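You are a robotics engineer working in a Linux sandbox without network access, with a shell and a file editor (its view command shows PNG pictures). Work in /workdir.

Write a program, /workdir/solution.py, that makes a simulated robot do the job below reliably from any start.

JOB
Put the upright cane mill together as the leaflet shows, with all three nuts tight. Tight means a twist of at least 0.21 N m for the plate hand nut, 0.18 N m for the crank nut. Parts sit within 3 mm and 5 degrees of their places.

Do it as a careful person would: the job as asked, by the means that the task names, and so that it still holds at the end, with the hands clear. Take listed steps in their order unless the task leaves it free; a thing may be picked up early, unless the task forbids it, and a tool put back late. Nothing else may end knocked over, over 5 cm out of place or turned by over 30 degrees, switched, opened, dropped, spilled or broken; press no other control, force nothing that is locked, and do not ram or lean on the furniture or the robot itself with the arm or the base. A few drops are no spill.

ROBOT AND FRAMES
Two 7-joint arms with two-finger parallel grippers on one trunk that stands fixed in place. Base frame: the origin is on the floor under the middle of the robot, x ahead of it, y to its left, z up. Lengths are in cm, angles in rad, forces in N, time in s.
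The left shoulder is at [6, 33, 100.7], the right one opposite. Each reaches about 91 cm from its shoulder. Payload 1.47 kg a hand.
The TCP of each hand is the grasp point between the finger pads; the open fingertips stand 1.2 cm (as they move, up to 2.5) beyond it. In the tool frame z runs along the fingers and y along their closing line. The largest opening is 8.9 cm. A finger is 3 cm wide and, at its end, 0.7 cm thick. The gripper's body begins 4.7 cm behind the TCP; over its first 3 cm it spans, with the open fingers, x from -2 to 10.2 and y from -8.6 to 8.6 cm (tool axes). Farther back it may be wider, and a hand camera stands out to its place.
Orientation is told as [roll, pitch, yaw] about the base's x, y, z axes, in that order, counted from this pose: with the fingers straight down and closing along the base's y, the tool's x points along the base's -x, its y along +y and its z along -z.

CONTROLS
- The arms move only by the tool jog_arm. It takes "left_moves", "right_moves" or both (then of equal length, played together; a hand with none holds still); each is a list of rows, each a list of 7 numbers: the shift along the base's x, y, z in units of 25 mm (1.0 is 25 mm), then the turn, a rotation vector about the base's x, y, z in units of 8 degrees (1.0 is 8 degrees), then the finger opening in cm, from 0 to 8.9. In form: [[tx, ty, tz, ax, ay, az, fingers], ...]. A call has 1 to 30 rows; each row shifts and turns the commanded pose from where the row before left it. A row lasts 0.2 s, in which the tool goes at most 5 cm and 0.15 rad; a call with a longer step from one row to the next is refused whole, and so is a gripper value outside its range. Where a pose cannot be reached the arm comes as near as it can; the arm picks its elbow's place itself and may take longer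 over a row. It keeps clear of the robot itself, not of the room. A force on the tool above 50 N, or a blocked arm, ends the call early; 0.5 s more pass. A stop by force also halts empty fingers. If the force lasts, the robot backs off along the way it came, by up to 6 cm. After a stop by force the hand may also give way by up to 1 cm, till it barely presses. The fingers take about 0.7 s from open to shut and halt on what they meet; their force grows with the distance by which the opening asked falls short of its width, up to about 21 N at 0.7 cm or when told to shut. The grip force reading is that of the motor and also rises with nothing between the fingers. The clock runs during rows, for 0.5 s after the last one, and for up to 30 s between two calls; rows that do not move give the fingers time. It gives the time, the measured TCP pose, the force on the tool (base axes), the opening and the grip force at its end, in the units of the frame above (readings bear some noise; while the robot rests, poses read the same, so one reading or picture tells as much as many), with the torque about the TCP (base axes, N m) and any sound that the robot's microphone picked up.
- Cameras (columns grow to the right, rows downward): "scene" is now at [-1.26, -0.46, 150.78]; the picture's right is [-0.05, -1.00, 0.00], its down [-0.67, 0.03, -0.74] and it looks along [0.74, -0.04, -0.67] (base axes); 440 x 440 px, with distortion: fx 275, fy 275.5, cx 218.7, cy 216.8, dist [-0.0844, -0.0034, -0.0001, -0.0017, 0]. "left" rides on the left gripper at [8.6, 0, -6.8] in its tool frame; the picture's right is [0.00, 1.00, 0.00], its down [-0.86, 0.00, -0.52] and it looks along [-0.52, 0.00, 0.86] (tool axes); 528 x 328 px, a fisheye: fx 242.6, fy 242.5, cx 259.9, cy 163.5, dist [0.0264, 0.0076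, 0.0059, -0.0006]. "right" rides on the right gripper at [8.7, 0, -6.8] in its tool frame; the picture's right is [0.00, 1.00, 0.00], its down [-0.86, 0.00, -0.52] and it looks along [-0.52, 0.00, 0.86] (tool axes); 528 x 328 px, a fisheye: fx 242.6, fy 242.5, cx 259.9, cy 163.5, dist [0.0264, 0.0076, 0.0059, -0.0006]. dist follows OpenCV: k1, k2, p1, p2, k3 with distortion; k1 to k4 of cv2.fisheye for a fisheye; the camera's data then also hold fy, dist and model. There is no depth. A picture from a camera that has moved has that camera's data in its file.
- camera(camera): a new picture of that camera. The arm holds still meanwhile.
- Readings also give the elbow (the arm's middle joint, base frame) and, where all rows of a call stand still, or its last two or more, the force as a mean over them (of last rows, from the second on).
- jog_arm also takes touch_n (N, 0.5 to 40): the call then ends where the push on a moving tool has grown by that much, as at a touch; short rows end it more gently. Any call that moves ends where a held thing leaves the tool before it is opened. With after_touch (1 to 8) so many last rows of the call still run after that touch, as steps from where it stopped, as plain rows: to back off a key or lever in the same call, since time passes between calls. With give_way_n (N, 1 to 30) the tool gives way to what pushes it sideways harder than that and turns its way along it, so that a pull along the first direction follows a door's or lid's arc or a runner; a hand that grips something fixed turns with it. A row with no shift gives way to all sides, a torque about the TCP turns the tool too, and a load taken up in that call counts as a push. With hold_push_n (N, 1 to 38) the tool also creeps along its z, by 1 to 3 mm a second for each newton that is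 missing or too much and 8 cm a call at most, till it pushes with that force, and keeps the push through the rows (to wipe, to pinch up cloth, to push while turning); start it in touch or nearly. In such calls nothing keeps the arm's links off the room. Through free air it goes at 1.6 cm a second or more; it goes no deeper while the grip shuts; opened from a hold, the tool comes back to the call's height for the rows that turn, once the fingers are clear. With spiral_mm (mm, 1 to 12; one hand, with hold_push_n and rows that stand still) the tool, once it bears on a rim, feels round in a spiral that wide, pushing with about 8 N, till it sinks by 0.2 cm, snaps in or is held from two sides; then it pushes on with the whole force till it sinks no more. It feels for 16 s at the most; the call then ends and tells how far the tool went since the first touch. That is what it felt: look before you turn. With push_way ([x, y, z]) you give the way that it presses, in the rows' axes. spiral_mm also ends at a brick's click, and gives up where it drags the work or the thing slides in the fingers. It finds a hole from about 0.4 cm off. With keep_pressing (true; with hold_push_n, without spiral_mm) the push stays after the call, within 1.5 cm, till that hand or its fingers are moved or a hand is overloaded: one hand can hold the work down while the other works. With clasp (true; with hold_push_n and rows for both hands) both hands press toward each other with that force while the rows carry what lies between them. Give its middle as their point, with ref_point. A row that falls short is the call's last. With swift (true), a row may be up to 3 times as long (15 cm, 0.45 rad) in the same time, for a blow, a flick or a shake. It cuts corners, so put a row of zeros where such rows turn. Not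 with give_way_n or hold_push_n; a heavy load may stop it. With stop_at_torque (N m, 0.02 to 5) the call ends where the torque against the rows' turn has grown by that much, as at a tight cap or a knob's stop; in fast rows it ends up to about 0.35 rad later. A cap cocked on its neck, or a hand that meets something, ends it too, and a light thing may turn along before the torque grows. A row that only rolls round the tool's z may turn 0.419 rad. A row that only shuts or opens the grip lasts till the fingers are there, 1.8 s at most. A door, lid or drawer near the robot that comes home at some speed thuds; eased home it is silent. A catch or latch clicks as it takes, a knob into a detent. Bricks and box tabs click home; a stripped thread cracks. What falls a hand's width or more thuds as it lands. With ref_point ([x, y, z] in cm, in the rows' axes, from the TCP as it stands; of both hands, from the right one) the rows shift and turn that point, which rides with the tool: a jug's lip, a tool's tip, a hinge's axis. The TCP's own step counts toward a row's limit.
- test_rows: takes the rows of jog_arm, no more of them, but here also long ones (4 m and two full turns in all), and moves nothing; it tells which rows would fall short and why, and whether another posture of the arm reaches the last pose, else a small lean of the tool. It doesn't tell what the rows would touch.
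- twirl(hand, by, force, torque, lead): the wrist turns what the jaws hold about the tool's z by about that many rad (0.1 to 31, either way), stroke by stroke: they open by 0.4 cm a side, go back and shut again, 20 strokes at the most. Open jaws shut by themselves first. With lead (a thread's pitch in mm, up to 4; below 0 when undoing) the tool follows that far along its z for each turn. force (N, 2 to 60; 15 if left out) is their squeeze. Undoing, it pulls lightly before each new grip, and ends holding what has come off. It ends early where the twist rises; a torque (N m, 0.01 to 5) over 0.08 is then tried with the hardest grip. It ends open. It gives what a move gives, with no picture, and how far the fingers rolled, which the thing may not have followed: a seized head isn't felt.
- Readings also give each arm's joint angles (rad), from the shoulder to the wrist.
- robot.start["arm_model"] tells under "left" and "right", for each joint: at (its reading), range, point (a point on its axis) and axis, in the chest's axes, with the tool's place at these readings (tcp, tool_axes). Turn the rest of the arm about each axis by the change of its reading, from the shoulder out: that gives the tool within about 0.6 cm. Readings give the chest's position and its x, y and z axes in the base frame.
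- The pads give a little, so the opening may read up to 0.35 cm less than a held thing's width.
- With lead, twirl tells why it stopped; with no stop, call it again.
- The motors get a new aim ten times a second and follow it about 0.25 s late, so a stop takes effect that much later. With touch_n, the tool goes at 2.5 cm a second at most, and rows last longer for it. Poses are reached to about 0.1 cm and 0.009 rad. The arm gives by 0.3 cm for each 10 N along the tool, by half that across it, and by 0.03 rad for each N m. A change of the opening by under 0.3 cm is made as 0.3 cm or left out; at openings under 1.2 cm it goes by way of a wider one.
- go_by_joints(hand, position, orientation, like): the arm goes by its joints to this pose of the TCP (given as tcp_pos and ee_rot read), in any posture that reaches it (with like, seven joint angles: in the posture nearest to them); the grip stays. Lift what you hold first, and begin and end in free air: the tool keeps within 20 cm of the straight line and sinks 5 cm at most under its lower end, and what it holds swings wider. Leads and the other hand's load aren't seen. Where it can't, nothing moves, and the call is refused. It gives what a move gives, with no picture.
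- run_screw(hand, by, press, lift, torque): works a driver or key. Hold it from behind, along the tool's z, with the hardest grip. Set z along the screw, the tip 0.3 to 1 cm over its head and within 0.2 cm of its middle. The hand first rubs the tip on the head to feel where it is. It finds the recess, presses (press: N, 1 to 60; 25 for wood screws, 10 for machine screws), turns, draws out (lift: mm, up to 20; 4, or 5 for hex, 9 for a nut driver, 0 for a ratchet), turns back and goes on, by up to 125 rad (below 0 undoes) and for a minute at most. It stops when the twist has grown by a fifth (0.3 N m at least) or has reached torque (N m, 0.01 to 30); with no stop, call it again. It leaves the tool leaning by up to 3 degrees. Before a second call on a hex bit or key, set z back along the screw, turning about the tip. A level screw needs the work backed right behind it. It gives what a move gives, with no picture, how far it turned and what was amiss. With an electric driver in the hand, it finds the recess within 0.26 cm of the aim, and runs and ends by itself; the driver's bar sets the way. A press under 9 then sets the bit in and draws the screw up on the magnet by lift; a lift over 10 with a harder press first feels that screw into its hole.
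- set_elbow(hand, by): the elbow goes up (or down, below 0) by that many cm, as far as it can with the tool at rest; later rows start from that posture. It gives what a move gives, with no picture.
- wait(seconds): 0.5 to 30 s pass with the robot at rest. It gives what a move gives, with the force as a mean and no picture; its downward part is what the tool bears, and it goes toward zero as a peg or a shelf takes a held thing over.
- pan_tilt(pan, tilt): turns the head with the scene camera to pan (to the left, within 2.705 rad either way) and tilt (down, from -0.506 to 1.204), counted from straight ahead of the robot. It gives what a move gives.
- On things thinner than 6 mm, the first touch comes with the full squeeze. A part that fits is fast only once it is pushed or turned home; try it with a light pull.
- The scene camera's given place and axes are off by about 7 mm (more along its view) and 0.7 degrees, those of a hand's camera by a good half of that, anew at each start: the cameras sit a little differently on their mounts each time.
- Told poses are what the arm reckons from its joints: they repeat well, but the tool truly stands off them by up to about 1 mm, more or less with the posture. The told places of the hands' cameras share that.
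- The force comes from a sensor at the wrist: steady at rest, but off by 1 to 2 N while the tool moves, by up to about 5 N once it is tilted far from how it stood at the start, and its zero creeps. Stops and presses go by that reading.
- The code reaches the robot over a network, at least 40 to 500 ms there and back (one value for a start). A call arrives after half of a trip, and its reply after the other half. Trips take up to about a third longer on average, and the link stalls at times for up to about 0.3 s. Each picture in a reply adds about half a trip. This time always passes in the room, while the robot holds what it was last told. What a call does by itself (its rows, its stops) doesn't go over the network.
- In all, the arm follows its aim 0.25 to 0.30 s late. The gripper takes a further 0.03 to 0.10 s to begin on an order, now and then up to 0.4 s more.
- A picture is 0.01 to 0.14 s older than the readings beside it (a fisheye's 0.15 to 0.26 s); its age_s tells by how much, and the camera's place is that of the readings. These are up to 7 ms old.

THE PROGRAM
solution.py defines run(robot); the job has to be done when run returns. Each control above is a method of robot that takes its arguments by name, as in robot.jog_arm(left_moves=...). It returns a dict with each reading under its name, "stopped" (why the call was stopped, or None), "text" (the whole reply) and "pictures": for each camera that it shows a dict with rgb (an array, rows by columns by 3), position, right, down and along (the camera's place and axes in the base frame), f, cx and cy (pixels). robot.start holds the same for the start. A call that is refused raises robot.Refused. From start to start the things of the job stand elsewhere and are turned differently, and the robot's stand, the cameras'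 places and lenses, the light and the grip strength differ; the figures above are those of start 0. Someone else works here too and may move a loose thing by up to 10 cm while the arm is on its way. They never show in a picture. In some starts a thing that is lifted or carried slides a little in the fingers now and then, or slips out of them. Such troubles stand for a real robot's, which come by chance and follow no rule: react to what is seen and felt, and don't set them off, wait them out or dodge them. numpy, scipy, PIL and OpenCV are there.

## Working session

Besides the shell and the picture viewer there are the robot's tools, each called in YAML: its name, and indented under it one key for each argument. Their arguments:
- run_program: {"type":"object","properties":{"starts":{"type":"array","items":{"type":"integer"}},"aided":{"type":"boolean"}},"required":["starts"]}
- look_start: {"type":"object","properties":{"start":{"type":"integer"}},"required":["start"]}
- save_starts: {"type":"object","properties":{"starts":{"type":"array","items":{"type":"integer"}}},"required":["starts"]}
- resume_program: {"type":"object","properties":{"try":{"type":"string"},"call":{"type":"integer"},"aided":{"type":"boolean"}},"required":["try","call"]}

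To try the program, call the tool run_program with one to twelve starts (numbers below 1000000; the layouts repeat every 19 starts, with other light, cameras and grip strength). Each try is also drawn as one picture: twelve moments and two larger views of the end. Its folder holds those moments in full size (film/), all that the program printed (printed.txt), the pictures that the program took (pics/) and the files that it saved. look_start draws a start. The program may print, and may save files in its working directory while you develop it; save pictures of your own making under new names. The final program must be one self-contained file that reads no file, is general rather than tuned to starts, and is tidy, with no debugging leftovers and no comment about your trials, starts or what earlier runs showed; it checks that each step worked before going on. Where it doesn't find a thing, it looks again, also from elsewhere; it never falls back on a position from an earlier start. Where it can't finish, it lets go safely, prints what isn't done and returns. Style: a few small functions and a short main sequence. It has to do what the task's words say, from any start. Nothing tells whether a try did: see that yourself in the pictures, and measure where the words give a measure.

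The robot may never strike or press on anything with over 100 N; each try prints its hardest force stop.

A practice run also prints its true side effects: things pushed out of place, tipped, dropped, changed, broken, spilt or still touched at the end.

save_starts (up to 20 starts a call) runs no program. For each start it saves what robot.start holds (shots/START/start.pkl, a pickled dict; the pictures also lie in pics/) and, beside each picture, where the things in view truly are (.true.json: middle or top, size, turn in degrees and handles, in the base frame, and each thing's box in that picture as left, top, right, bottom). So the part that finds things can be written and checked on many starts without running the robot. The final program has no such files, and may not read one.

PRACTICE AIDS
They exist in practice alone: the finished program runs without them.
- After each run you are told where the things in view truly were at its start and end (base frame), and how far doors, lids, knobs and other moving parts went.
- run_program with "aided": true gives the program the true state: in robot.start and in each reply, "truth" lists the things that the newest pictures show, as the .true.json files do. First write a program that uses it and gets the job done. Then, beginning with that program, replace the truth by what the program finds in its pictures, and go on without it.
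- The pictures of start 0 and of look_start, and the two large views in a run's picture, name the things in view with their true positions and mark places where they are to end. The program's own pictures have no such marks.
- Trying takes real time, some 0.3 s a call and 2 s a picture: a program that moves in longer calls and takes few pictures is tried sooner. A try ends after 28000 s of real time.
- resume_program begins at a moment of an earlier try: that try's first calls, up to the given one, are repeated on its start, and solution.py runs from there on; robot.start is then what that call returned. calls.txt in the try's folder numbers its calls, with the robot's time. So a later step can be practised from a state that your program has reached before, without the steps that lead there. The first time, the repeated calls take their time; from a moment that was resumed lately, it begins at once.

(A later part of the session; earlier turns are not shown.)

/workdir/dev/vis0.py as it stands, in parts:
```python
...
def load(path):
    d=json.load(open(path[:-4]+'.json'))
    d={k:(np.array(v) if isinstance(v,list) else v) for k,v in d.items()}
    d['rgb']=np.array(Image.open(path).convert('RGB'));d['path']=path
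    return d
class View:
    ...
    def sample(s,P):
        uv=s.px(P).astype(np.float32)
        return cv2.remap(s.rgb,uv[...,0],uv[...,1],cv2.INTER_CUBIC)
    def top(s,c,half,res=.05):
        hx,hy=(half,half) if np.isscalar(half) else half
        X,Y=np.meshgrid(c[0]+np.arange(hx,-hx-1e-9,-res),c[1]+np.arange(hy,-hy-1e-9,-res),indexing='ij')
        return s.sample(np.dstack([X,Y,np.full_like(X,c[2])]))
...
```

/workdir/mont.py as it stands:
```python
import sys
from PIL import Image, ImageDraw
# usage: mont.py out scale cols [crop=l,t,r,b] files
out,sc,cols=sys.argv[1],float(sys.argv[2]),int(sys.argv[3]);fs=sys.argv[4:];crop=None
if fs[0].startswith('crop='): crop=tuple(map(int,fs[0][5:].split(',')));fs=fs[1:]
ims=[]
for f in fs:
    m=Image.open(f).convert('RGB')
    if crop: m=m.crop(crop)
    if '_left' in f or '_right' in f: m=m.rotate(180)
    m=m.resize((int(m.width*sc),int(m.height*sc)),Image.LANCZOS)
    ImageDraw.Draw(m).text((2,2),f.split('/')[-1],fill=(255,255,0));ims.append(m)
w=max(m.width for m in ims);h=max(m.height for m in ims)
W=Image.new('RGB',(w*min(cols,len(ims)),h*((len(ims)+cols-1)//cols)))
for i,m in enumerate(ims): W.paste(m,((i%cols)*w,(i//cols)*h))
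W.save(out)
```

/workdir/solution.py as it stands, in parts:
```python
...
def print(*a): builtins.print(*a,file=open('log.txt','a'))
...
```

run_program:
  starts: [0,8,10,13,16,18]

```text
start 0: the program ran to its end; ended at 39 s after 32 calls; force stops 0; side effects: none; picture: runs/006_start0/film.png
truly, at the start (base frame, cm): brass bush middle [52.9, -11.2, 75.1], turned -80.0 degrees; brass bush middle [52.3, -24.3, 75.1], turned -90.0 degrees; brass bush middle [53.7, -32.9, 75.1], turned -89.0 degrees; brass bush middle [70.2, -18.2, 75.1], turned -93.0 degrees; brass bush middle [61.0, -20.8, 75.1], turned -92.0 degrees; brass bush middle [64.7, -31.9, 75.1], turned -90.0 degrees; driving roller middle [71.0, 37.5, 81.7], turned -90.0 degrees; side roller middle [71.0, 29.0, 79.9], turned -90.0 degrees; side roller middle [71.0, 20.5, 79.9], turned -90.0 degrees; cane guide middle [71.1, 14.2, 78.6], turned -90.0 degrees; spacer sleeve middle [66.0, -46.6, 78.0], turned -72.0 degrees; spacer sleeve middle [72.2, -33.9, 78.0], turned -100.0 degrees; mill top plate middle [60.7, 27.4, 75.5], turned -92.0 degrees; mill crank middle [77.0, -21.6, 76.7], turned -121.0 degrees; plate hand nut middle [58.1, -14.2, 74.9], turned -68.0 degrees; plate hand nut middle [67.5, -25.1, 74.9], turned -121.0 degrees
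truly, at the end (base frame, cm): brass bush middle [52.9, -11.2, 75.1], turned -80.0 degrees; brass bush middle [52.3, -24.3, 75.1], turned -90.0 degrees; brass bush middle [53.7, -32.9, 75.1], turned -89.0 degrees; brass bush middle [70.2, -18.2, 75.1], turned -93.0 degrees; brass bush middle [61.0, -20.8, 75.1], turned -92.0 degrees; brass bush middle [64.7, -31.9, 75.1], turned -90.0 degrees; driving roller middle [71.0, 37.5, 81.7], turned -90.0 degrees; side roller middle [71.0, 29.0, 79.9], turned -90.0 degrees; side roller middle [71.0, 20.5, 79.9], turned -90.0 degrees; cane guide middle [71.1, 14.2, 78.6], turned -90.0 degrees; spacer sleeve middle [66.0, -46.6, 78.0], turned -72.0 degrees; spacer sleeve middle [72.2, -33.9, 78.0], turned -100.0 degrees; mill top plate middle [60.7, 27.4, 75.5], turned -92.0 degrees; mill crank middle [77.0, -21.6, 76.7], turned -121.0 degrees; plate hand nut middle [58.1, -14.2, 74.9], turned -68.0 degrees; plate hand nut middle [67.5, -25.1, 74.9], turned -121.0 degrees

start 8: the program ran to its end; ended at 37 s after 32 calls; force stops 0; side effects: none; picture: runs/006_start8/film.png
truly, at the start (base frame, cm): brass bush middle [54.6, -16.4, 75.1], turned -106.0 degrees; brass bush middle [53.3, -26.9, 75.1], turned -58.0 degrees; brass bush middle [52.7, -35.0, 75.1], turned -82.0 degrees; brass bush middle [64.3, -21.7, 75.1], turned -85.0 degrees; brass bush middle [65.7, -28.6, 75.1], turned -91.0 degrees; brass bush middle [58.1, -36.6, 75.1], turned -60.0 degrees; driving roller middle [71.0, 37.5, 81.7], turned -90.0 degrees; side roller middle [71.0, 29.0, 79.9], turned -90.0 degrees; side roller middle [71.0, 20.5, 79.9], turned -90.0 degrees; cane guide middle [71.1, 14.2, 78.6], turned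 -90.0 degrees; spacer sleeve middle [63.9, -37.5, 78.0], turned -92.0 degrees; spacer sleeve middle [64.8, -46.1, 78.0], turned -102.0 degrees; mill top plate middle [61.0, 25.1, 75.5], turned -80.0 degrees; mill crank middle [76.6, -27.5, 76.7], turned -82.0 degrees; plate hand nut middle [70.4, -19.6, 74.9], turned -108.0 degrees; plate hand nut middle [59.1, -27.3, 74.9], turned -56.0 degrees
truly, at the end (base frame, cm): brass bush middle [54.6, -16.4, 75.1], turned -106.0 degrees; brass bush middle [53.3, -26.9, 75.1], turned -58.0 degrees; brass bush middle [52.7, -35.0, 75.1], turned -82.0 degrees; brass bush middle [64.3, -21.7, 75.1], turned -85.0 degrees; brass bush middle [65.7, -28.6, 75.1], turned -91.0 degrees; brass bush middle [58.1, -36.6, 75.1], turned -60.0 degrees; driving roller middle [71.0, 37.5, 81.7], turned -90.0 degrees; side roller middle [71.0, 29.0, 79.9], turned -90.0 degrees; side roller middle [71.0, 20.5, 79.9], turned -90.0 degrees; cane guide middle [71.1, 14.2, 78.6], turned -90.0 degrees; spacer sleeve middle [63.9, -37.5, 78.0], turned -92.0 degrees; spacer sleeve middle [64.8, -46.1, 78.0], turned -102.0 degrees; mill top plate middle [61.0, 25.1, 75.5], turned -80.0 degrees; mill crank middle [76.6, -27.5, 76.7], turned -82.0 degrees; plate hand nut middle [70.4, -19.6, 74.9], turned -108.0 degrees; plate hand nut middle [59.1, -27.3, 74.9], turned -56.0 degrees

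start 10: the program ran to its end; ended at 39 s after 32 calls; force stops 0; side effects: none; picture: runs/006_start10/film.png
truly, at the start (base frame, cm): brass bush middle [56.9, -20.2, 75.1], turned -61.0 degrees; brass bush middle [52.0, -24.2, 75.1], turned -93.0 degrees; brass bush middle [55.4, -33.7, 75.1], turned -88.0 degrees; brass bush middle [62.3, -19.8, 75.1], turned -89.0 degrees; brass bush middle [63.6, -25.6, 75.1], turned -105.0 degrees; brass bush middle [75.0, -37.3, 75.1], turned -59.0 degrees; driving roller middle [71.0, 37.5, 81.7], turned -90.0 degrees; side roller middle [71.0, 29.0, 79.9], turned -90.0 degrees; side roller middle [71.0, 20.5, 79.9], turned -90.0 degrees; cane guide middle [71.1, 14.2, 78.6], turned -90.0 degrees; spacer sleeve middle [68.0, -45.7, 78.0], turned -70.0 degrees; spacer sleeve middle [60.8, -38.4, 78.0], turned -65.0 degrees; mill top plate middle [58.1, 26.1, 75.5], turned -101.0 degrees; mill crank middle [83.0, -26.4, 76.7], turned -80.0 degrees; plate hand nut middle [59.4, -11.4, 74.9], turned -86.0 degrees; plate hand nut middle [70.4, -24.1, 74.9], turned -114.0 degrees
truly, at the end (base frame, cm): brass bush middle [56.9, -20.2, 75.1], turned -61.0 degrees; brass bush middle [52.0, -24.2, 75.1], turned -93.0 degrees; brass bush middle [55.4, -33.7, 75.1], turned -88.0 degrees; brass bush middle [62.3, -19.8, 75.1], turned -89.0 degrees; brass bush middle [63.6, -25.6, 75.1], turned -105.0 degrees; brass bush middle [75.0, -37.3, 75.1], turned -59.0 degrees; driving roller middle [71.0, 37.5, 81.7], turned -90.0 degrees; side roller middle [71.0, 29.0, 79.9], turned -90.0 degrees; side roller middle [71.0, 20.5, 79.9], turned -90.0 degrees; cane guide middle [71.1, 14.2, 78.6], turned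 -90.0 degrees; spacer sleeve middle [68.0, -45.7, 78.0], turned -70.0 degrees; spacer sleeve middle [60.8, -38.4, 78.0], turned -65.0 degrees; mill top plate middle [58.1, 26.1, 75.5], turned -101.0 degrees; mill crank middle [83.0, -26.4, 76.7], turned -80.0 degrees; plate hand nut middle [59.4, -11.4, 74.9], turned -86.0 degrees; plate hand nut middle [70.4, -24.1, 74.9], turned -114.0 degrees

start 13: the program ran to its end; ended at 39 s after 32 calls; force stops 0; side effects: none; picture: runs/006_start13/film.png
truly, at the start (base frame, cm): brass bush middle [56.5, -19.2, 75.1], turned -92.0 degrees; brass bush middle [54.4, -30.5, 75.1], turned -82.0 degrees; brass bush middle [53.1, -37.0, 75.1], turned -79.0 degrees; brass bush middle [64.9, -22.0, 75.1], turned -106.0 degrees; brass bush middle [60.1, -27.4, 75.1], turned -75.0 degrees; brass bush middle [63.5, -34.7, 75.1], turned -90.0 degrees; driving roller middle [71.0, 37.5, 81.7], turned -90.0 degrees; side roller middle [71.0, 29.0, 79.9], turned -90.0 degrees; side roller middle [71.0, 20.5, 79.9], turned -90.0 degrees; cane guide middle [71.1, 14.2, 78.6], turned -90.0 degrees; spacer sleeve middle [68.1, -42.8, 78.0], turned -59.0 degrees; spacer sleeve middle [60.3, -44.5, 78.0], turned -122.0 degrees; mill top plate middle [60.8, 25.0, 75.5], turned -98.0 degrees; mill crank middle [76.1, -25.6, 76.7], turned -98.0 degrees; plate hand nut middle [60.4, -13.0, 74.9], turned -94.0 degrees; plate hand nut middle [70.4, -21.2, 74.9], turned -102.0 degrees
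truly, at the end (base frame, cm): brass bush middle [56.5, -19.2, 75.1], turned -92.0 degrees; brass bush middle [54.4, -30.5, 75.1], turned -82.0 degrees; brass bush middle [53.1, -37.0, 75.1], turned -79.0 degrees; brass bush middle [64.9, -22.0, 75.1], turned -106.0 degrees; brass bush middle [60.1, -27.4, 75.1], turned -75.0 degrees; brass bush middle [63.5, -34.7, 75.1], turned -90.0 degrees; driving roller middle [71.0, 37.5, 81.7], turned -90.0 degrees; side roller middle [71.0, 29.0, 79.9], turned -90.0 degrees; side roller middle [71.0, 20.5, 79.9], turned -90.0 degrees; cane guide middle [71.1, 14.2, 78.6], turned -90.0 degrees; spacer sleeve middle [68.1, -42.8, 78.0], turned -59.0 degrees; spacer sleeve middle [60.3, -44.5, 78.0], turned -122.0 degrees; mill top plate middle [60.8, 25.0, 75.5], turned -98.0 degrees; mill crank middle [76.1, -25.6, 76.7], turned -98.0 degrees; plate hand nut middle [60.4, -13.0, 74.9], turned -94.0 degrees; plate hand nut middle [70.4, -21.2, 74.9], turned -102.0 degrees

start 16: the program ran to its end; ended at 42 s after 32 calls; force stops 0; side effects: none; picture: runs/006_start16/film.png
truly, at the start (base frame, cm): brass bush middle [61.7, -16.2, 75.1], turned -63.0 degrees; brass bush middle [57.6, -28.4, 75.1], turned -69.0 degrees; brass bush middle [54.9, -35.5, 75.1], turned -96.0 degrees; brass bush middle [53.5, -21.1, 75.1], turned -117.0 degrees; brass bush middle [63.4, -23.9, 75.1], turned -109.0 degrees; brass bush middle [64.4, -30.8, 75.1], turned -109.0 degrees; driving roller middle [71.0, 37.5, 81.7], turned -90.0 degrees; side roller middle [71.0, 29.0, 79.9], turned -90.0 degrees; side roller middle [71.0, 20.5, 79.9], turned -90.0 degrees; cane guide middle [71.1, 14.2, 78.6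], turned -90.0 degrees; spacer sleeve middle [69.1, -38.2, 78.0], turned -124.0 degrees; spacer sleeve middle [72.8, -45.3, 78.0], turned -119.0 degrees; mill top plate middle [58.2, 26.8, 75.5], turned -70.0 degrees; mill crank middle [85.5, -25.3, 76.7], turned -104.0 degrees; plate hand nut middle [71.8, -20.7, 74.9], turned -57.0 degrees; plate hand nut middle [76.1, -30.7, 74.9], turned -91.0 degrees
truly, at the end (base frame, cm): brass bush middle [61.7, -16.2, 75.1], turned -63.0 degrees; brass bush middle [57.6, -28.4, 75.1], turned -69.0 degrees; brass bush middle [54.9, -35.5, 75.1], turned -96.0 degrees; brass bush middle [53.5, -21.1, 75.1], turned -117.0 degrees; brass bush middle [63.4, -23.9, 75.1], turned -109.0 degrees; brass bush middle [64.4, -30.8, 75.1], turned -109.0 degrees; driving roller middle [71.0, 37.5, 81.7], turned -90.0 degrees; side roller middle [71.0, 29.0, 79.9], turned -90.0 degrees; side roller middle [71.0, 20.5, 79.9], turned -90.0 degrees; cane guide middle [71.1, 14.2, 78.6], turned -90.0 degrees; spacer sleeve middle [69.1, -38.2, 78.0], turned -124.0 degrees; spacer sleeve middle [72.8, -45.3, 78.0], turned -119.0 degrees; mill top plate middle [58.2, 26.8, 75.5], turned -70.0 degrees; mill crank middle [85.5, -25.3, 76.7], turned -104.0 degrees; plate hand nut middle [71.8, -20.7, 74.9], turned -57.0 degrees; plate hand nut middle [76.1, -30.7, 74.9], turned -91.0 degrees

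start 18: the program ran to its end; ended at 41 s after 32 calls; force stops 0; side effects: none; picture: runs/006_start18/film.png
truly, at the start (base frame, cm): brass bush middle [59.3, -16.7, 75.1], turned -70.0 degrees; brass bush middle [52.6, -22.6, 75.1], turned -106.0 degrees; brass bush middle [57.6, -31.9, 75.1], turned -71.0 degrees; brass bush middle [54.4, -15.1, 75.1], turned -110.0 degrees; brass bush middle [74.7, -23.4, 75.1], turned -69.0 degrees; brass bush middle [64.3, -31.5, 75.1], turned -126.0 degrees; driving roller middle [71.0, 37.5, 81.7], turned -90.0 degrees; side roller middle [71.0, 29.0, 79.9], turned -90.0 degrees; side roller middle [71.0, 20.5, 79.9], turned -90.0 degrees; cane guide middle [71.1, 14.2, 78.6], turned -90.0 degrees; spacer sleeve middle [60.5, -36.5, 78.0], turned -84.0 degrees; spacer sleeve middle [52.7, -42.4, 78.0], turned -128.0 degrees; mill top plate middle [60.8, 23.3, 75.5], turned -96.0 degrees; mill crank middle [78.3, -14.8, 76.7], turned -94.0 degrees; plate hand nut middle [66.8, -24.6, 74.9], turned -70.0 degrees; plate hand nut middle [76.3, -29.5, 74.9], turned -110.0 degrees
truly, at the end (base frame, cm): brass bush middle [59.3, -16.7, 75.1], turned -70.0 degrees; brass bush middle [52.6, -22.6, 75.1], turned -106.0 degrees; brass bush middle [57.6, -31.9, 75.1], turned -71.0 degrees; brass bush middle [54.4, -15.1, 75.1], turned -110.0 degrees; brass bush middle [74.7, -23.4, 75.1], turned -69.0 degrees; brass bush middle [64.3, -31.5, 75.1], turned -126.0 degrees; driving roller middle [71.0, 37.5, 81.7], turned -90.0 degrees; side roller middle [71.0, 29.0, 79.9], turned -90.0 degrees; side roller middle [71.0, 20.5, 79.9], turned -90.0 degrees; cane guide middle [71.1, 14.2, 78.6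], turned -90.0 degrees; spacer sleeve middle [60.5, -36.5, 78.0], turned -84.0 degrees; spacer sleeve middle [52.7, -42.4, 78.0], turned -128.0 degrees; mill top plate middle [60.8, 23.3, 75.5], turned -96.0 degrees; mill crank middle [78.3, -14.8, 76.7], turned -94.0 degrees; plate hand nut middle [66.8, -24.6, 74.9], turned -70.0 degrees; plate hand nut middle [76.3, -29.5, 74.9], turned -110.0 degrees
```

```bash
cd /workdir && ls runs/006_start0; cut -c1-150 runs/006_start0/log.txt; python3 mont.py m.png .72 4 $(for s in 0 8 10 13 16 18; do ls runs/006_start$s/pics/*_right.png | tail -n 2; done)
```

```text
calls.txt
film
film.png
log.txt
pics
printed.txt
solution.py
 right t 3.9 [50.01, -25.03, 100.0] [0.0, 0.536, -3.136] F [0.1, 0.3, 0.3] T [-0.07, 0.01, -0.02] w 8.88 0.0 q [0.166, -0.421, 0.037, 2.564, -0.188, 0
 left t 7.9 [49.95, 25.05, 99.93] [0.002, 0.536, -3.14] F [-0.1, 0.1, -0.2] T [0.0, -0.01, -0.01] w 8.88 0.1 q [0.171, -0.421, 0.031, 2.566, -0.195, 0
corr [-0.02 -0.07  0.07] [ 0.003 -0.004  0.002] 14.2
corr [ 0.06  0.13 -0.05] [ 0.005  0.007 -0.005] 15.1
corr [-0.08  0.02 -0.08] [-0.003 -0.002  0.004] 15.9
corr [ 0.04 -0.1   0.03] [-0.003 -0.002  0.003] 16.8
zero [ 0.03 -0.08  0.02] [-0.004 -0.002  0.004] 17.7
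+.02x [ 0.03 -0.08  0.02] [-0.004 -0.002  0.004] 18.5
+.02x [ 0.03 -0.08  0.02] [-0.006 -0.002  0.003] 19.4
+.02x [ 0.03 -0.08  0.02] [-0.006 -0.002  0.003] 20.3
+.02x [ 0.14 -0.1   0.04] [-0.004 -0.002  0.004] 21.2
-.5z [ 0.06 -0.08 -0.43] [-0.006 -0.002  0.003] 22.8
-.5z [ 0.08 -0.06 -0.94] [-0.006 -0.002  0.003] 24.5
-.5z [ 0.11 -0.04 -1.47] [-0.006 -0.002  0.003] 26.2
corr [ 0.07 -0.02  0.1 ] [ 0.005  0.006 -0.007] 27.4
corr [-0.09  0.06 -0.02] [ 0.001 -0.001  0.004] 28.3
corr [ 0.02 -0.07 -0.02] [ 0.001 -0.001  0.002] 29.2
corr [0.01 0.04 0.  ] [ 0.001 -0.001  0.002] 30.1
zero [ 0.02  0.04 -0.01] [ 0.001 -0.001  0.002] 30.9
+.02x [0.01 0.04 0.  ] [ 0.001 -0.001  0.002] 31.8
+.02x [ 0.01  0.04 -0.01] [ 0.001 -0.001  0.002] 32.7
+.02x [ 0.01  0.04 -0.01] [ 0.001 -0.001  0.002] 33.5
+.02x [ 0.01  0.04 -0.01] [ 0.001 -0.001  0.002] 34.4
-.5z [ 0.08  0.03 -0.47] [ 0.001 -0.001  0.002] 36.1
-.5z [ 0.11  0.06 -0.98] [ 0.001 -0.001  0.002] 37.8
-.5z [ 0.08 -0.01 -1.56] [ 0.001 -0.001  0.002] 39.4
```

View /workdir/m.png

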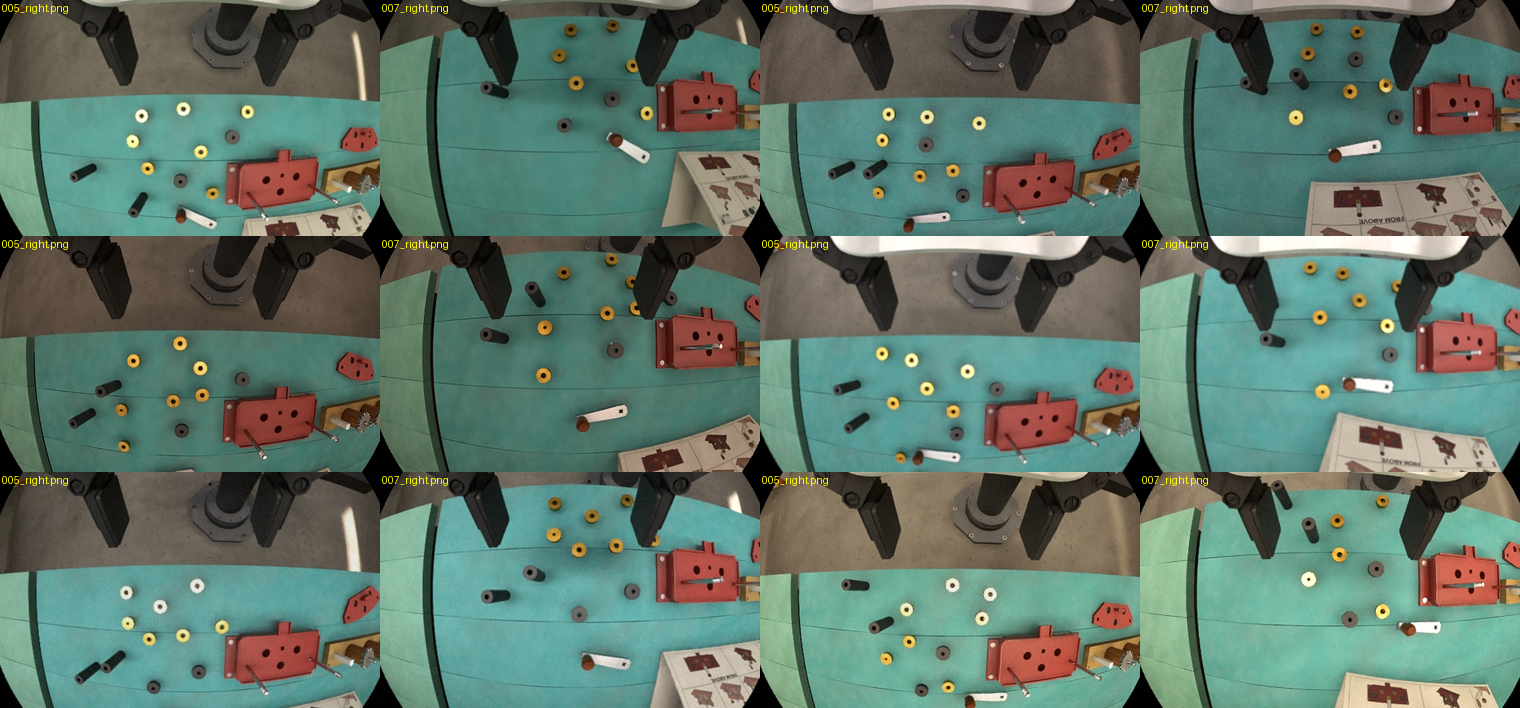

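```bash
cd /workdir && cat > dev/t_find.py <<'E'
from vis0 import *
import pickle,itertools,sys
from scipy.ndimage import maximum_filter
def fit_circle(v,c,r,outer=False,reach=(.3,.2),n=48):
    c=np.array(c,float);a=np.arange(n)*2*np.pi/n;D=np.c_[np.cos(a),np.sin(a),0*a]
    for h in reach:
        t=np.arange(-h,h+.01,.02)
        g=np.diff(v.sample(c+D[:,None]*(r+t)[None,:,None]),axis=1)
        g=cv2.GaussianBlur(g,(9,1),2)
        g=np.linalg.norm(g,axis=2) if outer else g[...,0]+.5*g[...,1]
        m=g.max(1);w=np.clip(g-.6*m[:,None],0,None);e=(w*(t[:-1]+.01)).sum(1)/(w.sum(1)+1e-9)
        ok=(m>.2*np.percentile(m,75))&(abs(e)<.8*h)&(m>.3)
        A=np.c_[D[:,:2],np.ones(n)];W=ok*1.
        for sc in (.3,.15,.08,.05,.04,.04):
            x=np.linalg.lstsq(A*W[:,None],e*W,rcond=None)[0];res=e-A@x;W=ok/(1+(res/sc)**2)
        c[:2]+=x[:2]
    return c,r+x[2],np.mean(ok&(abs(res)<.06))
K=dict(bush=(2.2,1.32,.5),cnut=(1.7,1.33,.31),nut=(1.9,1.52,.41),sleeve=(8,1.1,.445))
def ring(v,c,r):
    a=np.arange(24)*2*np.pi/24;return v.sample((c+r*np.c_[np.cos(a),np.sin(a),0*a])[None])[0]
for s in (0,8,10,13,16,18):
    T={}
    for c in ['scene','left','right']:
        for t in json.load(open(f'shots/{s}/pics/000_{c}.true.json'))['things']: T[tuple(t['centre'])]=t['name']
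    for f in sorted(glob.glob(f'runs/006_start{s}/pics/*_right.png'))[1:]:
        v=View(load(f))
        for k,(h,R,r) in K.items():
            z=74+h;im=np.log(np.clip(v.top([68,-30,z],25,.1)[...,:2].mean(2),0,None)+15)
            core=cv2.GaussianBlur(im,(0,0),r*4);sm=cv2.GaussianBlur(im,(0,0),1.2);d=(r+R)/2*10
            sc=np.min([np.roll(sm,(int(round(d*np.cos(a))),int(round(d*np.sin(a)))),(0,1)) for a in np.arange(12)*np.pi/6],0)-core
            for i,j in zip(*np.nonzero((sc==maximum_filter(sc,15))&(sc>.1))):
                c,rb,q=fit_circle(v,[93-i*.1,-5-j*.1,z],r);c2,ro,q2=fit_circle(v,c,R,True)
                col=np.median(ring(v,c,(r+R)/2),0)
                brass=col[0]>100 and col[0]>.93*col[1] and col[1]>.6*col[0]
                if brass!=(k in('bush','cnut')) or col[1]<.6*col[0] or q<.6 or q2<.5 or abs(ro-R)>.2 or np.linalg.norm(c-c2)>.2: continue
                d,n=min((np.linalg.norm(np.array(t[:2])-c[:2]),n) for t,n in T.items())
                print(k,n[-6:] if d<1.2 else 'none',s,f[-13:-10],c[:2].round(1),'%.2f r %.2f %.2f R %.2f %.2f'%(sc[i,j],rb,q,ro,q2),col.astype(int))
E
python3 dev/t_find.py > o.txt; grep -c "^bush . bush" o.txt; grep "^bush . bush" o.txt | sed 's/.*\] \(0\|1\|2\)\.\(..\) r/\1.\2 r/' | sort -k3 -n | sed -n '1,3p;$p'; grep -v "^bush . bush\|^cnut . bush" o.txt | sort;  grep "^cnut . bush" o.txt | sed 's/.* r /r /' | sort | head -3
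```

```text
64
0.95 r 0.41 1.00 R 1.34 1.00 [254 254 188]
1.03 r 0.41 1.00 R 1.34 1.00 [255 237 117]
1.06 r 0.41 1.00 R 1.33 1.00 [255 252 155]
1.45 r 0.49 1.00 R 1.33 1.00 [126  84  23]
bush nd nut 0 005 [ 57.8 -14. ] 0.75 r 0.38 0.92 R 1.43 0.92 [100  96  88]
bush nd nut 13 007 [ 71.2 -21.3] 0.68 r 0.36 0.96 R 1.42 0.94 [106 101  98]
bush nd nut 16 007 [ 75.3 -30.8] 0.59 r 0.40 1.00 R 1.43 0.60 [109 104 102]
bush nd nut 18 005 [ 66.9 -24. ] 0.98 r 0.39 0.94 R 1.46 0.90 [109  98  84]
bush nd nut 18 007 [ 67.1 -24.1] 1.31 r 0.38 1.00 R 1.45 0.79 [110  97  82]
bush nd nut 18 007 [ 76.4 -29. ] 1.14 r 0.38 1.00 R 1.44 0.88 [114 101  86]
bush none 0 005 [ 77.5 -18.1] 0.79 r 0.37 1.00 R 1.22 0.58 [224 217 201]
bush none 0 007 [ 78.4 -18.6] 0.89 r 0.38 1.00 R 1.22 0.56 [214 210 198]
bush none 10 007 [ 81.6 -23. ] 1.38 r 0.38 0.98 R 1.21 0.60 [219 195 178]
bush none 13 005 [ 77.4 -33.8] 0.28 r 0.36 0.90 R 1.31 1.00 [176 137  56]
bush none 13 007 [ 77.1 -22.1] 0.66 r 0.37 1.00 R 1.24 0.54 [255 254 251]
bush none 13 007 [ 77.8 -34. ] 0.44 r 0.35 0.81 R 1.30 1.00 [251 201  84]
bush none 16 007 [ 60.6 -35.5] 0.68 r 0.35 0.62 R 1.32 1.00 [205 154  53]
bush none 16 007 [ 67.7 -39.8] 1.72 r 0.50 1.00 R 1.36 0.88 [107 103 101]
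bush none 16 007 [ 72.2 -48.5] 1.60 r 0.48 1.00 R 1.35 0.83 [103 101  98]
bush none 16 007 [ 85.2 -22. ] 0.81 r 0.37 0.96 R 1.24 0.54 [206 198 193]
bush none 18 005 [ 62.  -38.7] 1.37 r 0.50 1.00 R 1.29 0.83 [102  93  80]
bush none 18 007 [ 78.6 -11.2] 0.88 r 0.39 1.00 R 1.25 0.50 [254 254 252]
bush none 8 007 [ 76.1 -24.4] 0.79 r 0.38 0.94 R 1.21 0.52 [235 224 217]
bush none 8 007 [ 90.1 -26.7] 0.85 r 0.50 0.85 R 1.30 0.56 [160 147 132]
cnut nd nut 0 005 [ 57.9 -13.9] 1.10 r 0.34 0.83 R 1.45 0.92 [100  97  88]
cnut nd nut 13 007 [ 71.2 -21.1] 0.99 r 0.30 0.75 R 1.44 0.94 [106 102  99]
cnut nd nut 16 007 [ 75.4 -30.8] 0.78 r 0.41 1.00 R 1.45 0.58 [109 105 102]
cnut nd nut 18 005 [ 67.1 -24. ] 1.28 r 0.39 0.94 R 1.47 0.88 [109  98  84]
cnut nd nut 18 007 [ 67.1 -23.9] 1.79 r 0.40 1.00 R 1.47 0.69 [110  98  83]
cnut nd nut 18 007 [ 76.5 -28.9] 1.60 r 0.39 0.92 R 1.46 0.83 [113 102  86]
cnut none 0 005 [ 58.7 -34.5] 0.92 r 0.23 1.00 R 1.35 0.96 [253 253 172]
cnut none 0 005 [ 77.9 -18.1] 1.13 r 0.35 1.00 R 1.23 0.62 [226 219 203]
cnut none 0 005 [74.1 -8.2] 0.12 r 0.18 0.85 R 1.26 0.52 [102  93  84]
cnut none 0 007 [ 59.  -34.6] 1.01 r 0.25 1.00 R 1.31 1.00 [124  90  25]
cnut none 0 007 [ 78.5 -18.4] 1.28 r 0.38 0.81 R 1.24 0.60 [214 209 197]
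cnut none 10 005 [ 66.  -37.3] 1.41 r 0.27 1.00 R 1.35 0.96 [171 115  35]
cnut none 10 007 [ 65.9 -37.2] 1.48 r 0.28 1.00 R 1.33 0.98 [198 137  41]
cnut none 10 007 [ 81.8 -22.8] 1.80 r 0.39 0.94 R 1.23 0.58 [220 196 179]
cnut none 13 005 [ 77.8 -34. ] 0.44 r 0.24 1.00 R 1.32 0.98 [181 135  53]
cnut none 13 007 [ 78. -34.] 0.71 r 0.23 1.00 R 1.33 1.00 [250 198  79]
cnut none 16 005 [ 44.  -36.2] 0.11 r 0.28 0.92 R 1.34 0.50 [111 103  91]
cnut none 16 005 [ 60.6 -35.7] 0.97 r 0.23 1.00 R 1.37 0.96 [232 229 153]
cnut none 16 007 [ 60.5 -35.6] 1.06 r 0.26 1.00 R 1.35 1.00 [204 153  52]
cnut none 16 007 [ 67.6 -39.9] 1.95 r 0.45 0.98 R 1.38 0.90 [108 104 101]
cnut none 16 007 [ 72.3 -48.8] 1.82 r 0.45 1.00 R 1.37 0.88 [105 102  99]
cnut none 16 007 [ 85.5 -21.9] 1.12 r 0.37 0.94 R 1.24 0.56 [206 200 192]
cnut none 18 005 [ 62.1 -38.9] 1.53 r 0.46 0.85 R 1.31 0.85 [104  95  82]
cnut none 18 005 [ 68.9 -36.5] 1.00 r 0.24 1.00 R 1.35 0.88 [239 186  71]
cnut none 18 007 [ 50.4 -26. ] 0.11 r 0.29 0.69 R 1.31 0.50 [100  99  86]
cnut none 18 007 [ 50.5 -17.2] 0.38 r 0.19 0.98 R 1.37 0.52 [118 113 100]
cnut none 18 007 [ 58.2 -36.7] 1.60 r 0.46 0.77 R 1.33 0.88 [100  90  77]
cnut none 18 007 [ 69.  -36.5] 1.24 r 0.25 1.00 R 1.35 0.98 [254 254 222]
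cnut none 18 007 [ 78.7 -10.9] 1.13 r 0.40 0.92 R 1.26 0.52 [254 254 252]
cnut none 8 005 [ 70.6 -38.6] 0.98 r 0.25 1.00 R 1.34 0.92 [206 149  55]
cnut none 8 007 [ 70.9 -38.8] 1.21 r 0.24 1.00 R 1.33 1.00 [240 217 116]
cnut none 8 007 [ 76.2 -24.3] 1.09 r 0.39 0.83 R 1.24 0.52 [237 224 216]
nut nd nut 0 005 [ 57.9 -13.9] 0.90 r 0.34 0.92 R 1.55 0.94 [99 96 88]
nut nd nut 0 005 [ 67.1 -24.6] 1.23 r 0.35 1.00 R 1.55 0.65 [90 87 81]
nut nd nut 0 007 [ 67.4 -24.7] 1.17 r 0.37 1.00 R 1.56 0.88 [65 62 57]
nut nd nut 10 005 [ 59.1 -11.6] 1.24 r 0.38 0.73 R 1.55 0.73 [77 68 61]
nut nd nut 10 005 [ 70.2 -24.2] 1.29 r 0.40 1.00 R 1.51 0.81 [62 55 49]
nut nd nut 10 007 [ 59.2 -11.6] 1.31 r 0.39 1.00 R 1.45 0.77 [63 55 50]
nut nd nut 10 007 [ 70.2 -24.2] 1.08 r 0.41 0.98 R 1.55 0.75 [73 64 57]
nut nd nut 13 005 [ 61.1 -12.9] 0.74 r 0.33 1.00 R 1.58 0.75 [94 91 88]
nut nd nut 13 005 [ 70.9 -21.1] 0.91 r 0.33 1.00 R 1.46 0.81 [82 78 77]
nut nd nut 16 005 [ 71.2 -20.9] 1.09 r 0.35 1.00 R 1.50 0.77 [81 78 76]
nut nd nut 16 005 [ 75.4 -30.9] 1.13 r 0.34 1.00 R 1.49 0.81 [74 72 72]
nut nd nut 16 007 [ 71.1 -20.7] 1.13 r 0.34 1.00 R 1.56 0.85 [95 92 89]
nut nd nut 18 005 [ 76.4 -29. ] 1.14 r 0.38 1.00 R 1.48 0.73 [87 79 69]
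nut nd nut 8 005 [ 59.3 -27.4] 1.26 r 0.36 1.00 R 1.53 0.85 [88 81 76]
nut nd nut 8 005 [ 70.4 -19.8] 1.16 r 0.36 1.00 R 1.50 0.65 [70 64 63]
nut nd nut 8 007 [ 59.7 -27.6] 1.08 r 0.37 0.98 R 1.55 0.75 [62 57 54]
nut nd nut 8 007 [ 70.8 -20.1] 1.01 r 0.36 0.88 R 1.56 0.77 [71 64 59]
nut none 0 005 [ 68.1 -50.8] 1.52 r 0.47 0.98 R 1.38 0.62 [76 82 76]
nut none 0 005 [ 75.4 -35.6] 1.44 r 0.46 1.00 R 1.37 0.67 [69 74 68]
nut none 0 007 [ 64.8 -49.1] 1.54 r 0.50 1.00 R 1.38 0.69 [72 72 65]
nut none 10 005 [ 62.1 -42.1] 1.29 r 0.53 1.00 R 1.38 0.77 [60 54 49]
nut none 10 005 [ 70.8 -51.1] 1.30 r 0.52 1.00 R 1.38 0.71 [56 51 46]
nut none 10 007 [ 58.1 -40. ] 1.33 r 0.53 1.00 R 1.37 0.60 [58 51 46]
nut none 10 007 [ 67.  -49.1] 1.39 r 0.54 1.00 R 1.38 0.77 [64 56 51]
nut none 13 005 [ 60.  -14.2] 0.11 r 0.28 0.62 R 1.51 0.58 [ 85 124 120]
nut none 13 005 [ 62.2 -48.7] 1.04 r 0.41 1.00 R 1.39 0.75 [73 78 76]
nut none 13 005 [ 69.2 -21.2] 0.28 r 0.31 0.69 R 1.48 0.67 [70 89 86]
nut none 13 005 [ 71.5 -46.7] 1.03 r 0.39 1.00 R 1.39 0.83 [67 73 71]
nut none 13 007 [ 68.1 -44.8] 1.49 r 0.45 1.00 R 1.40 0.67 [91 90 87]
nut none 16 005 [ 71.4 -42. ] 1.46 r 0.48 1.00 R 1.38 0.69 [80 79 77]
nut none 16 005 [ 75.9 -50.5] 1.35 r 0.46 0.94 R 1.39 0.75 [71 76 75]
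nut none 16 007 [ 48.6 -28.7] 0.67 r 0.33 1.00 R 1.50 0.52 [69 69 65]
nut none 18 005 [ 52.7 -45.8] 1.51 r 0.50 1.00 R 1.37 0.52 [94 87 75]
nut none 18 007 [ 48.9 -43.8] 1.32 r 0.51 1.00 R 1.41 0.65 [84 75 64]
nut none 18 007 [ 51.1 -52.4] 0.28 r 0.36 0.73 R 1.62 0.50 [54 48 39]
nut none 8 005 [ 67.4 -51. ] 1.36 r 0.48 1.00 R 1.38 0.73 [63 64 61]
nut none 8 005 [ 69.  -20.8] 0.22 r 0.28 0.69 R 1.49 0.50 [ 66 100  97]
nut none 8 005 [75.9 -7.1] 0.12 r 0.52 0.62 R 1.52 0.52 [ 86 113 108]
nut none 8 007 [ 53. -49.] 0.27 r 0.43 0.69 R 1.54 0.52 [13 12  9]
nut none 8 007 [ 55.5 -50.8] 0.14 r 0.30 0.65 R 1.47 0.56 [29 24 23]
nut none 8 007 [ 62.8 -38.8] 1.39 r 0.50 1.00 R 1.38 0.62 [56 52 49]
nut none 8 007 [ 63.9 -49.2] 1.42 r 0.49 1.00 R 1.37 0.58 [66 62 59]
nut none 8 007 [ 64.8 -47.9] 0.20 r 0.37 0.67 R 1.54 0.50 [37 42 37]
nut s bush 0 007 [ 52.2 -23.9] 1.05 r 0.47 1.00 R 1.39 0.79 [85 64 20]
nut s bush 0 007 [ 53.5 -32.4] 1.25 r 0.46 1.00 R 1.46 0.65 [92 69 21]
nut s bush 16 007 [ 55.4 -35.2] 0.22 r 0.33 0.77 R 1.52 0.58 [ 68 109 103]
nut sleeve 0 007 [ 72.2 -33.7] 1.60 r 0.50 1.00 R 1.39 0.85 [76 74 68]
sleeve nd nut 0 007 [ 68.  -26.2] 0.89 r 0.31 1.00 R 1.22 0.81 [65 62 57]
sleeve nd nut 8 005 [ 58.4 -26.4] 0.96 r 0.31 1.00 R 1.22 0.90 [88 81 76]
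sleeve none 0 005 [ 57.2 -30.8] 0.13 r 0.50 0.71 R 1.11 0.50 [ 87 144 132]
sleeve none 0 005 [ 64.7 -24.2] 0.96 r 0.31 1.00 R 1.20 0.90 [90 87 81]
sleeve none 0 007 [ 55.8 -25.5] 0.89 r 0.37 1.00 R 1.07 0.88 [85 64 20]
sleeve none 0 007 [ 56.9 -32.3] 1.06 r 0.36 1.00 R 1.07 0.88 [92 69 21]
sleeve none 10 005 [ 58.2 -13.5] 0.99 r 0.32 0.90 R 1.23 0.81 [78 68 61]
sleeve none 10 005 [ 67.3 -23.8] 1.04 r 0.32 1.00 R 1.23 0.94 [62 55 49]
sleeve none 10 007 [ 61.4 -15.5] 1.01 r 0.31 1.00 R 1.17 0.79 [63 55 49]
sleeve none 10 007 [ 70.3 -25.7] 0.83 r 0.32 1.00 R 1.22 0.83 [73 64 57]
sleeve none 13 005 [ 59.8 -14.5] 0.57 r 0.31 0.98 R 1.20 0.92 [94 91 88]
sleeve none 13 005 [ 67.9 -21.3] 0.71 r 0.31 1.00 R 1.20 0.90 [82 79 77]
sleeve none 16 005 [ 68.1 -21.1] 0.86 r 0.31 1.00 R 1.22 0.92 [81 78 76]
sleeve none 16 005 [ 71.6 -29.3] 0.87 r 0.31 1.00 R 1.22 0.85 [74 72 72]
sleeve none 16 007 [ 51.6 -52.6] 0.17 r 0.33 0.69 R 1.19 0.52 [44 42 39]
sleeve none 16 007 [ 52.9 -29.3] 0.51 r 0.30 0.79 R 1.09 0.54 [69 69 65]
sleeve none 16 007 [ 71.  -22.9] 0.84 r 0.30 1.00 R 1.21 0.90 [95 92 89]
sleeve none 18 005 [ 69.9 -22.8] 0.22 r 0.33 0.71 R 1.09 0.54 [ 97 145 118]
sleeve none 18 005 [ 72.5 -27.7] 0.91 r 0.32 1.00 R 1.22 0.90 [87 79 69]
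sleeve none 8 005 [ 67.5 -20.2] 0.93 r 0.31 1.00 R 1.21 0.94 [71 64 63]
sleeve none 8 007 [ 58.  -34.5] 0.20 r 0.32 0.62 R 1.03 0.52 [52 84 73]
sleeve none 8 007 [ 61.9 -28.5] 0.84 r 0.31 1.00 R 1.17 0.83 [62 57 54]
sleeve none 8 007 [ 70.8 -22.4] 0.79 r 0.30 0.94 R 1.19 0.92 [71 64 59]
sleeve sleeve 0 005 [ 65.6 -45.7] 1.30 r 0.38 1.00 R 1.05 0.83 [78 82 76]
sleeve sleeve 0 005 [ 71.6 -33.2] 1.22 r 0.37 1.00 R 1.06 0.88 [71 74 68]
sleeve sleeve 0 007 [ 66.  -45.8] 1.33 r 0.39 1.00 R 1.08 0.79 [72 72 65]
sleeve sleeve 0 007 [ 72.  -33.3] 1.40 r 0.39 1.00 R 1.09 0.92 [76 74 68]
sleeve sleeve 10 005 [ 60.6 -38.6] 1.21 r 0.43 1.00 R 1.10 0.90 [61 54 49]
sleeve sleeve 10 005 [ 67.8 -46. ] 1.21 r 0.42 1.00 R 1.09 0.88 [57 51 46]
sleeve sleeve 10 007 [ 60.6 -38.4] 1.19 r 0.43 1.00 R 1.08 0.90 [58 51 46]
sleeve sleeve 10 007 [ 67.8 -45.8] 1.29 r 0.43 1.00 R 1.10 0.90 [64 56 50]
sleeve sleeve 13 005 [ 60.7 -43.9] 0.83 r 0.35 1.00 R 1.05 0.81 [74 77 76]
sleeve sleeve 13 005 [ 68.4 -42.3] 0.85 r 0.35 1.00 R 1.06 0.88 [67 72 71]
sleeve sleeve 13 007 [ 68.7 -42.4] 1.24 r 0.36 1.00 R 1.06 0.75 [91 90 87]
sleeve sleeve 16 005 [ 68.3 -38.5] 1.26 r 0.38 1.00 R 1.09 0.81 [80 79 78]
sleeve sleeve 16 005 [ 72.  -45.5] 1.17 r 0.38 1.00 R 1.07 0.85 [73 77 74]
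sleeve sleeve 18 005 [ 52.9 -41.6] 1.35 r 0.41 1.00 R 1.07 0.88 [95 87 76]
sleeve sleeve 18 007 [ 53.1 -41.5] 1.18 r 0.40 1.00 R 1.08 0.73 [84 75 64]
sleeve sleeve 18 007 [ 60.8 -35.8] 1.39 r 0.41 1.00 R 1.07 0.88 [97 87 74]
sleeve sleeve 8 005 [ 64.  -37.3] 1.25 r 0.37 1.00 R 1.06 0.83 [71 67 64]
sleeve sleeve 8 005 [ 65.  -45.8] 1.17 r 0.39 1.00 R 1.08 0.83 [65 64 61]
sleeve sleeve 8 007 [ 64.4 -37.5] 1.22 r 0.39 1.00 R 1.06 0.85 [56 52 49]
sleeve sleeve 8 007 [ 65.3 -45.9] 1.15 r 0.39 1.00 R 1.06 0.67 [66 62 59]
r 0.38 0.71 R 1.30 0.62 [180 132  47]
r 0.39 1.00 R 1.31 1.00 [194 145  54]
r 0.39 1.00 R 1.35 0.94 [242 187  75]
```

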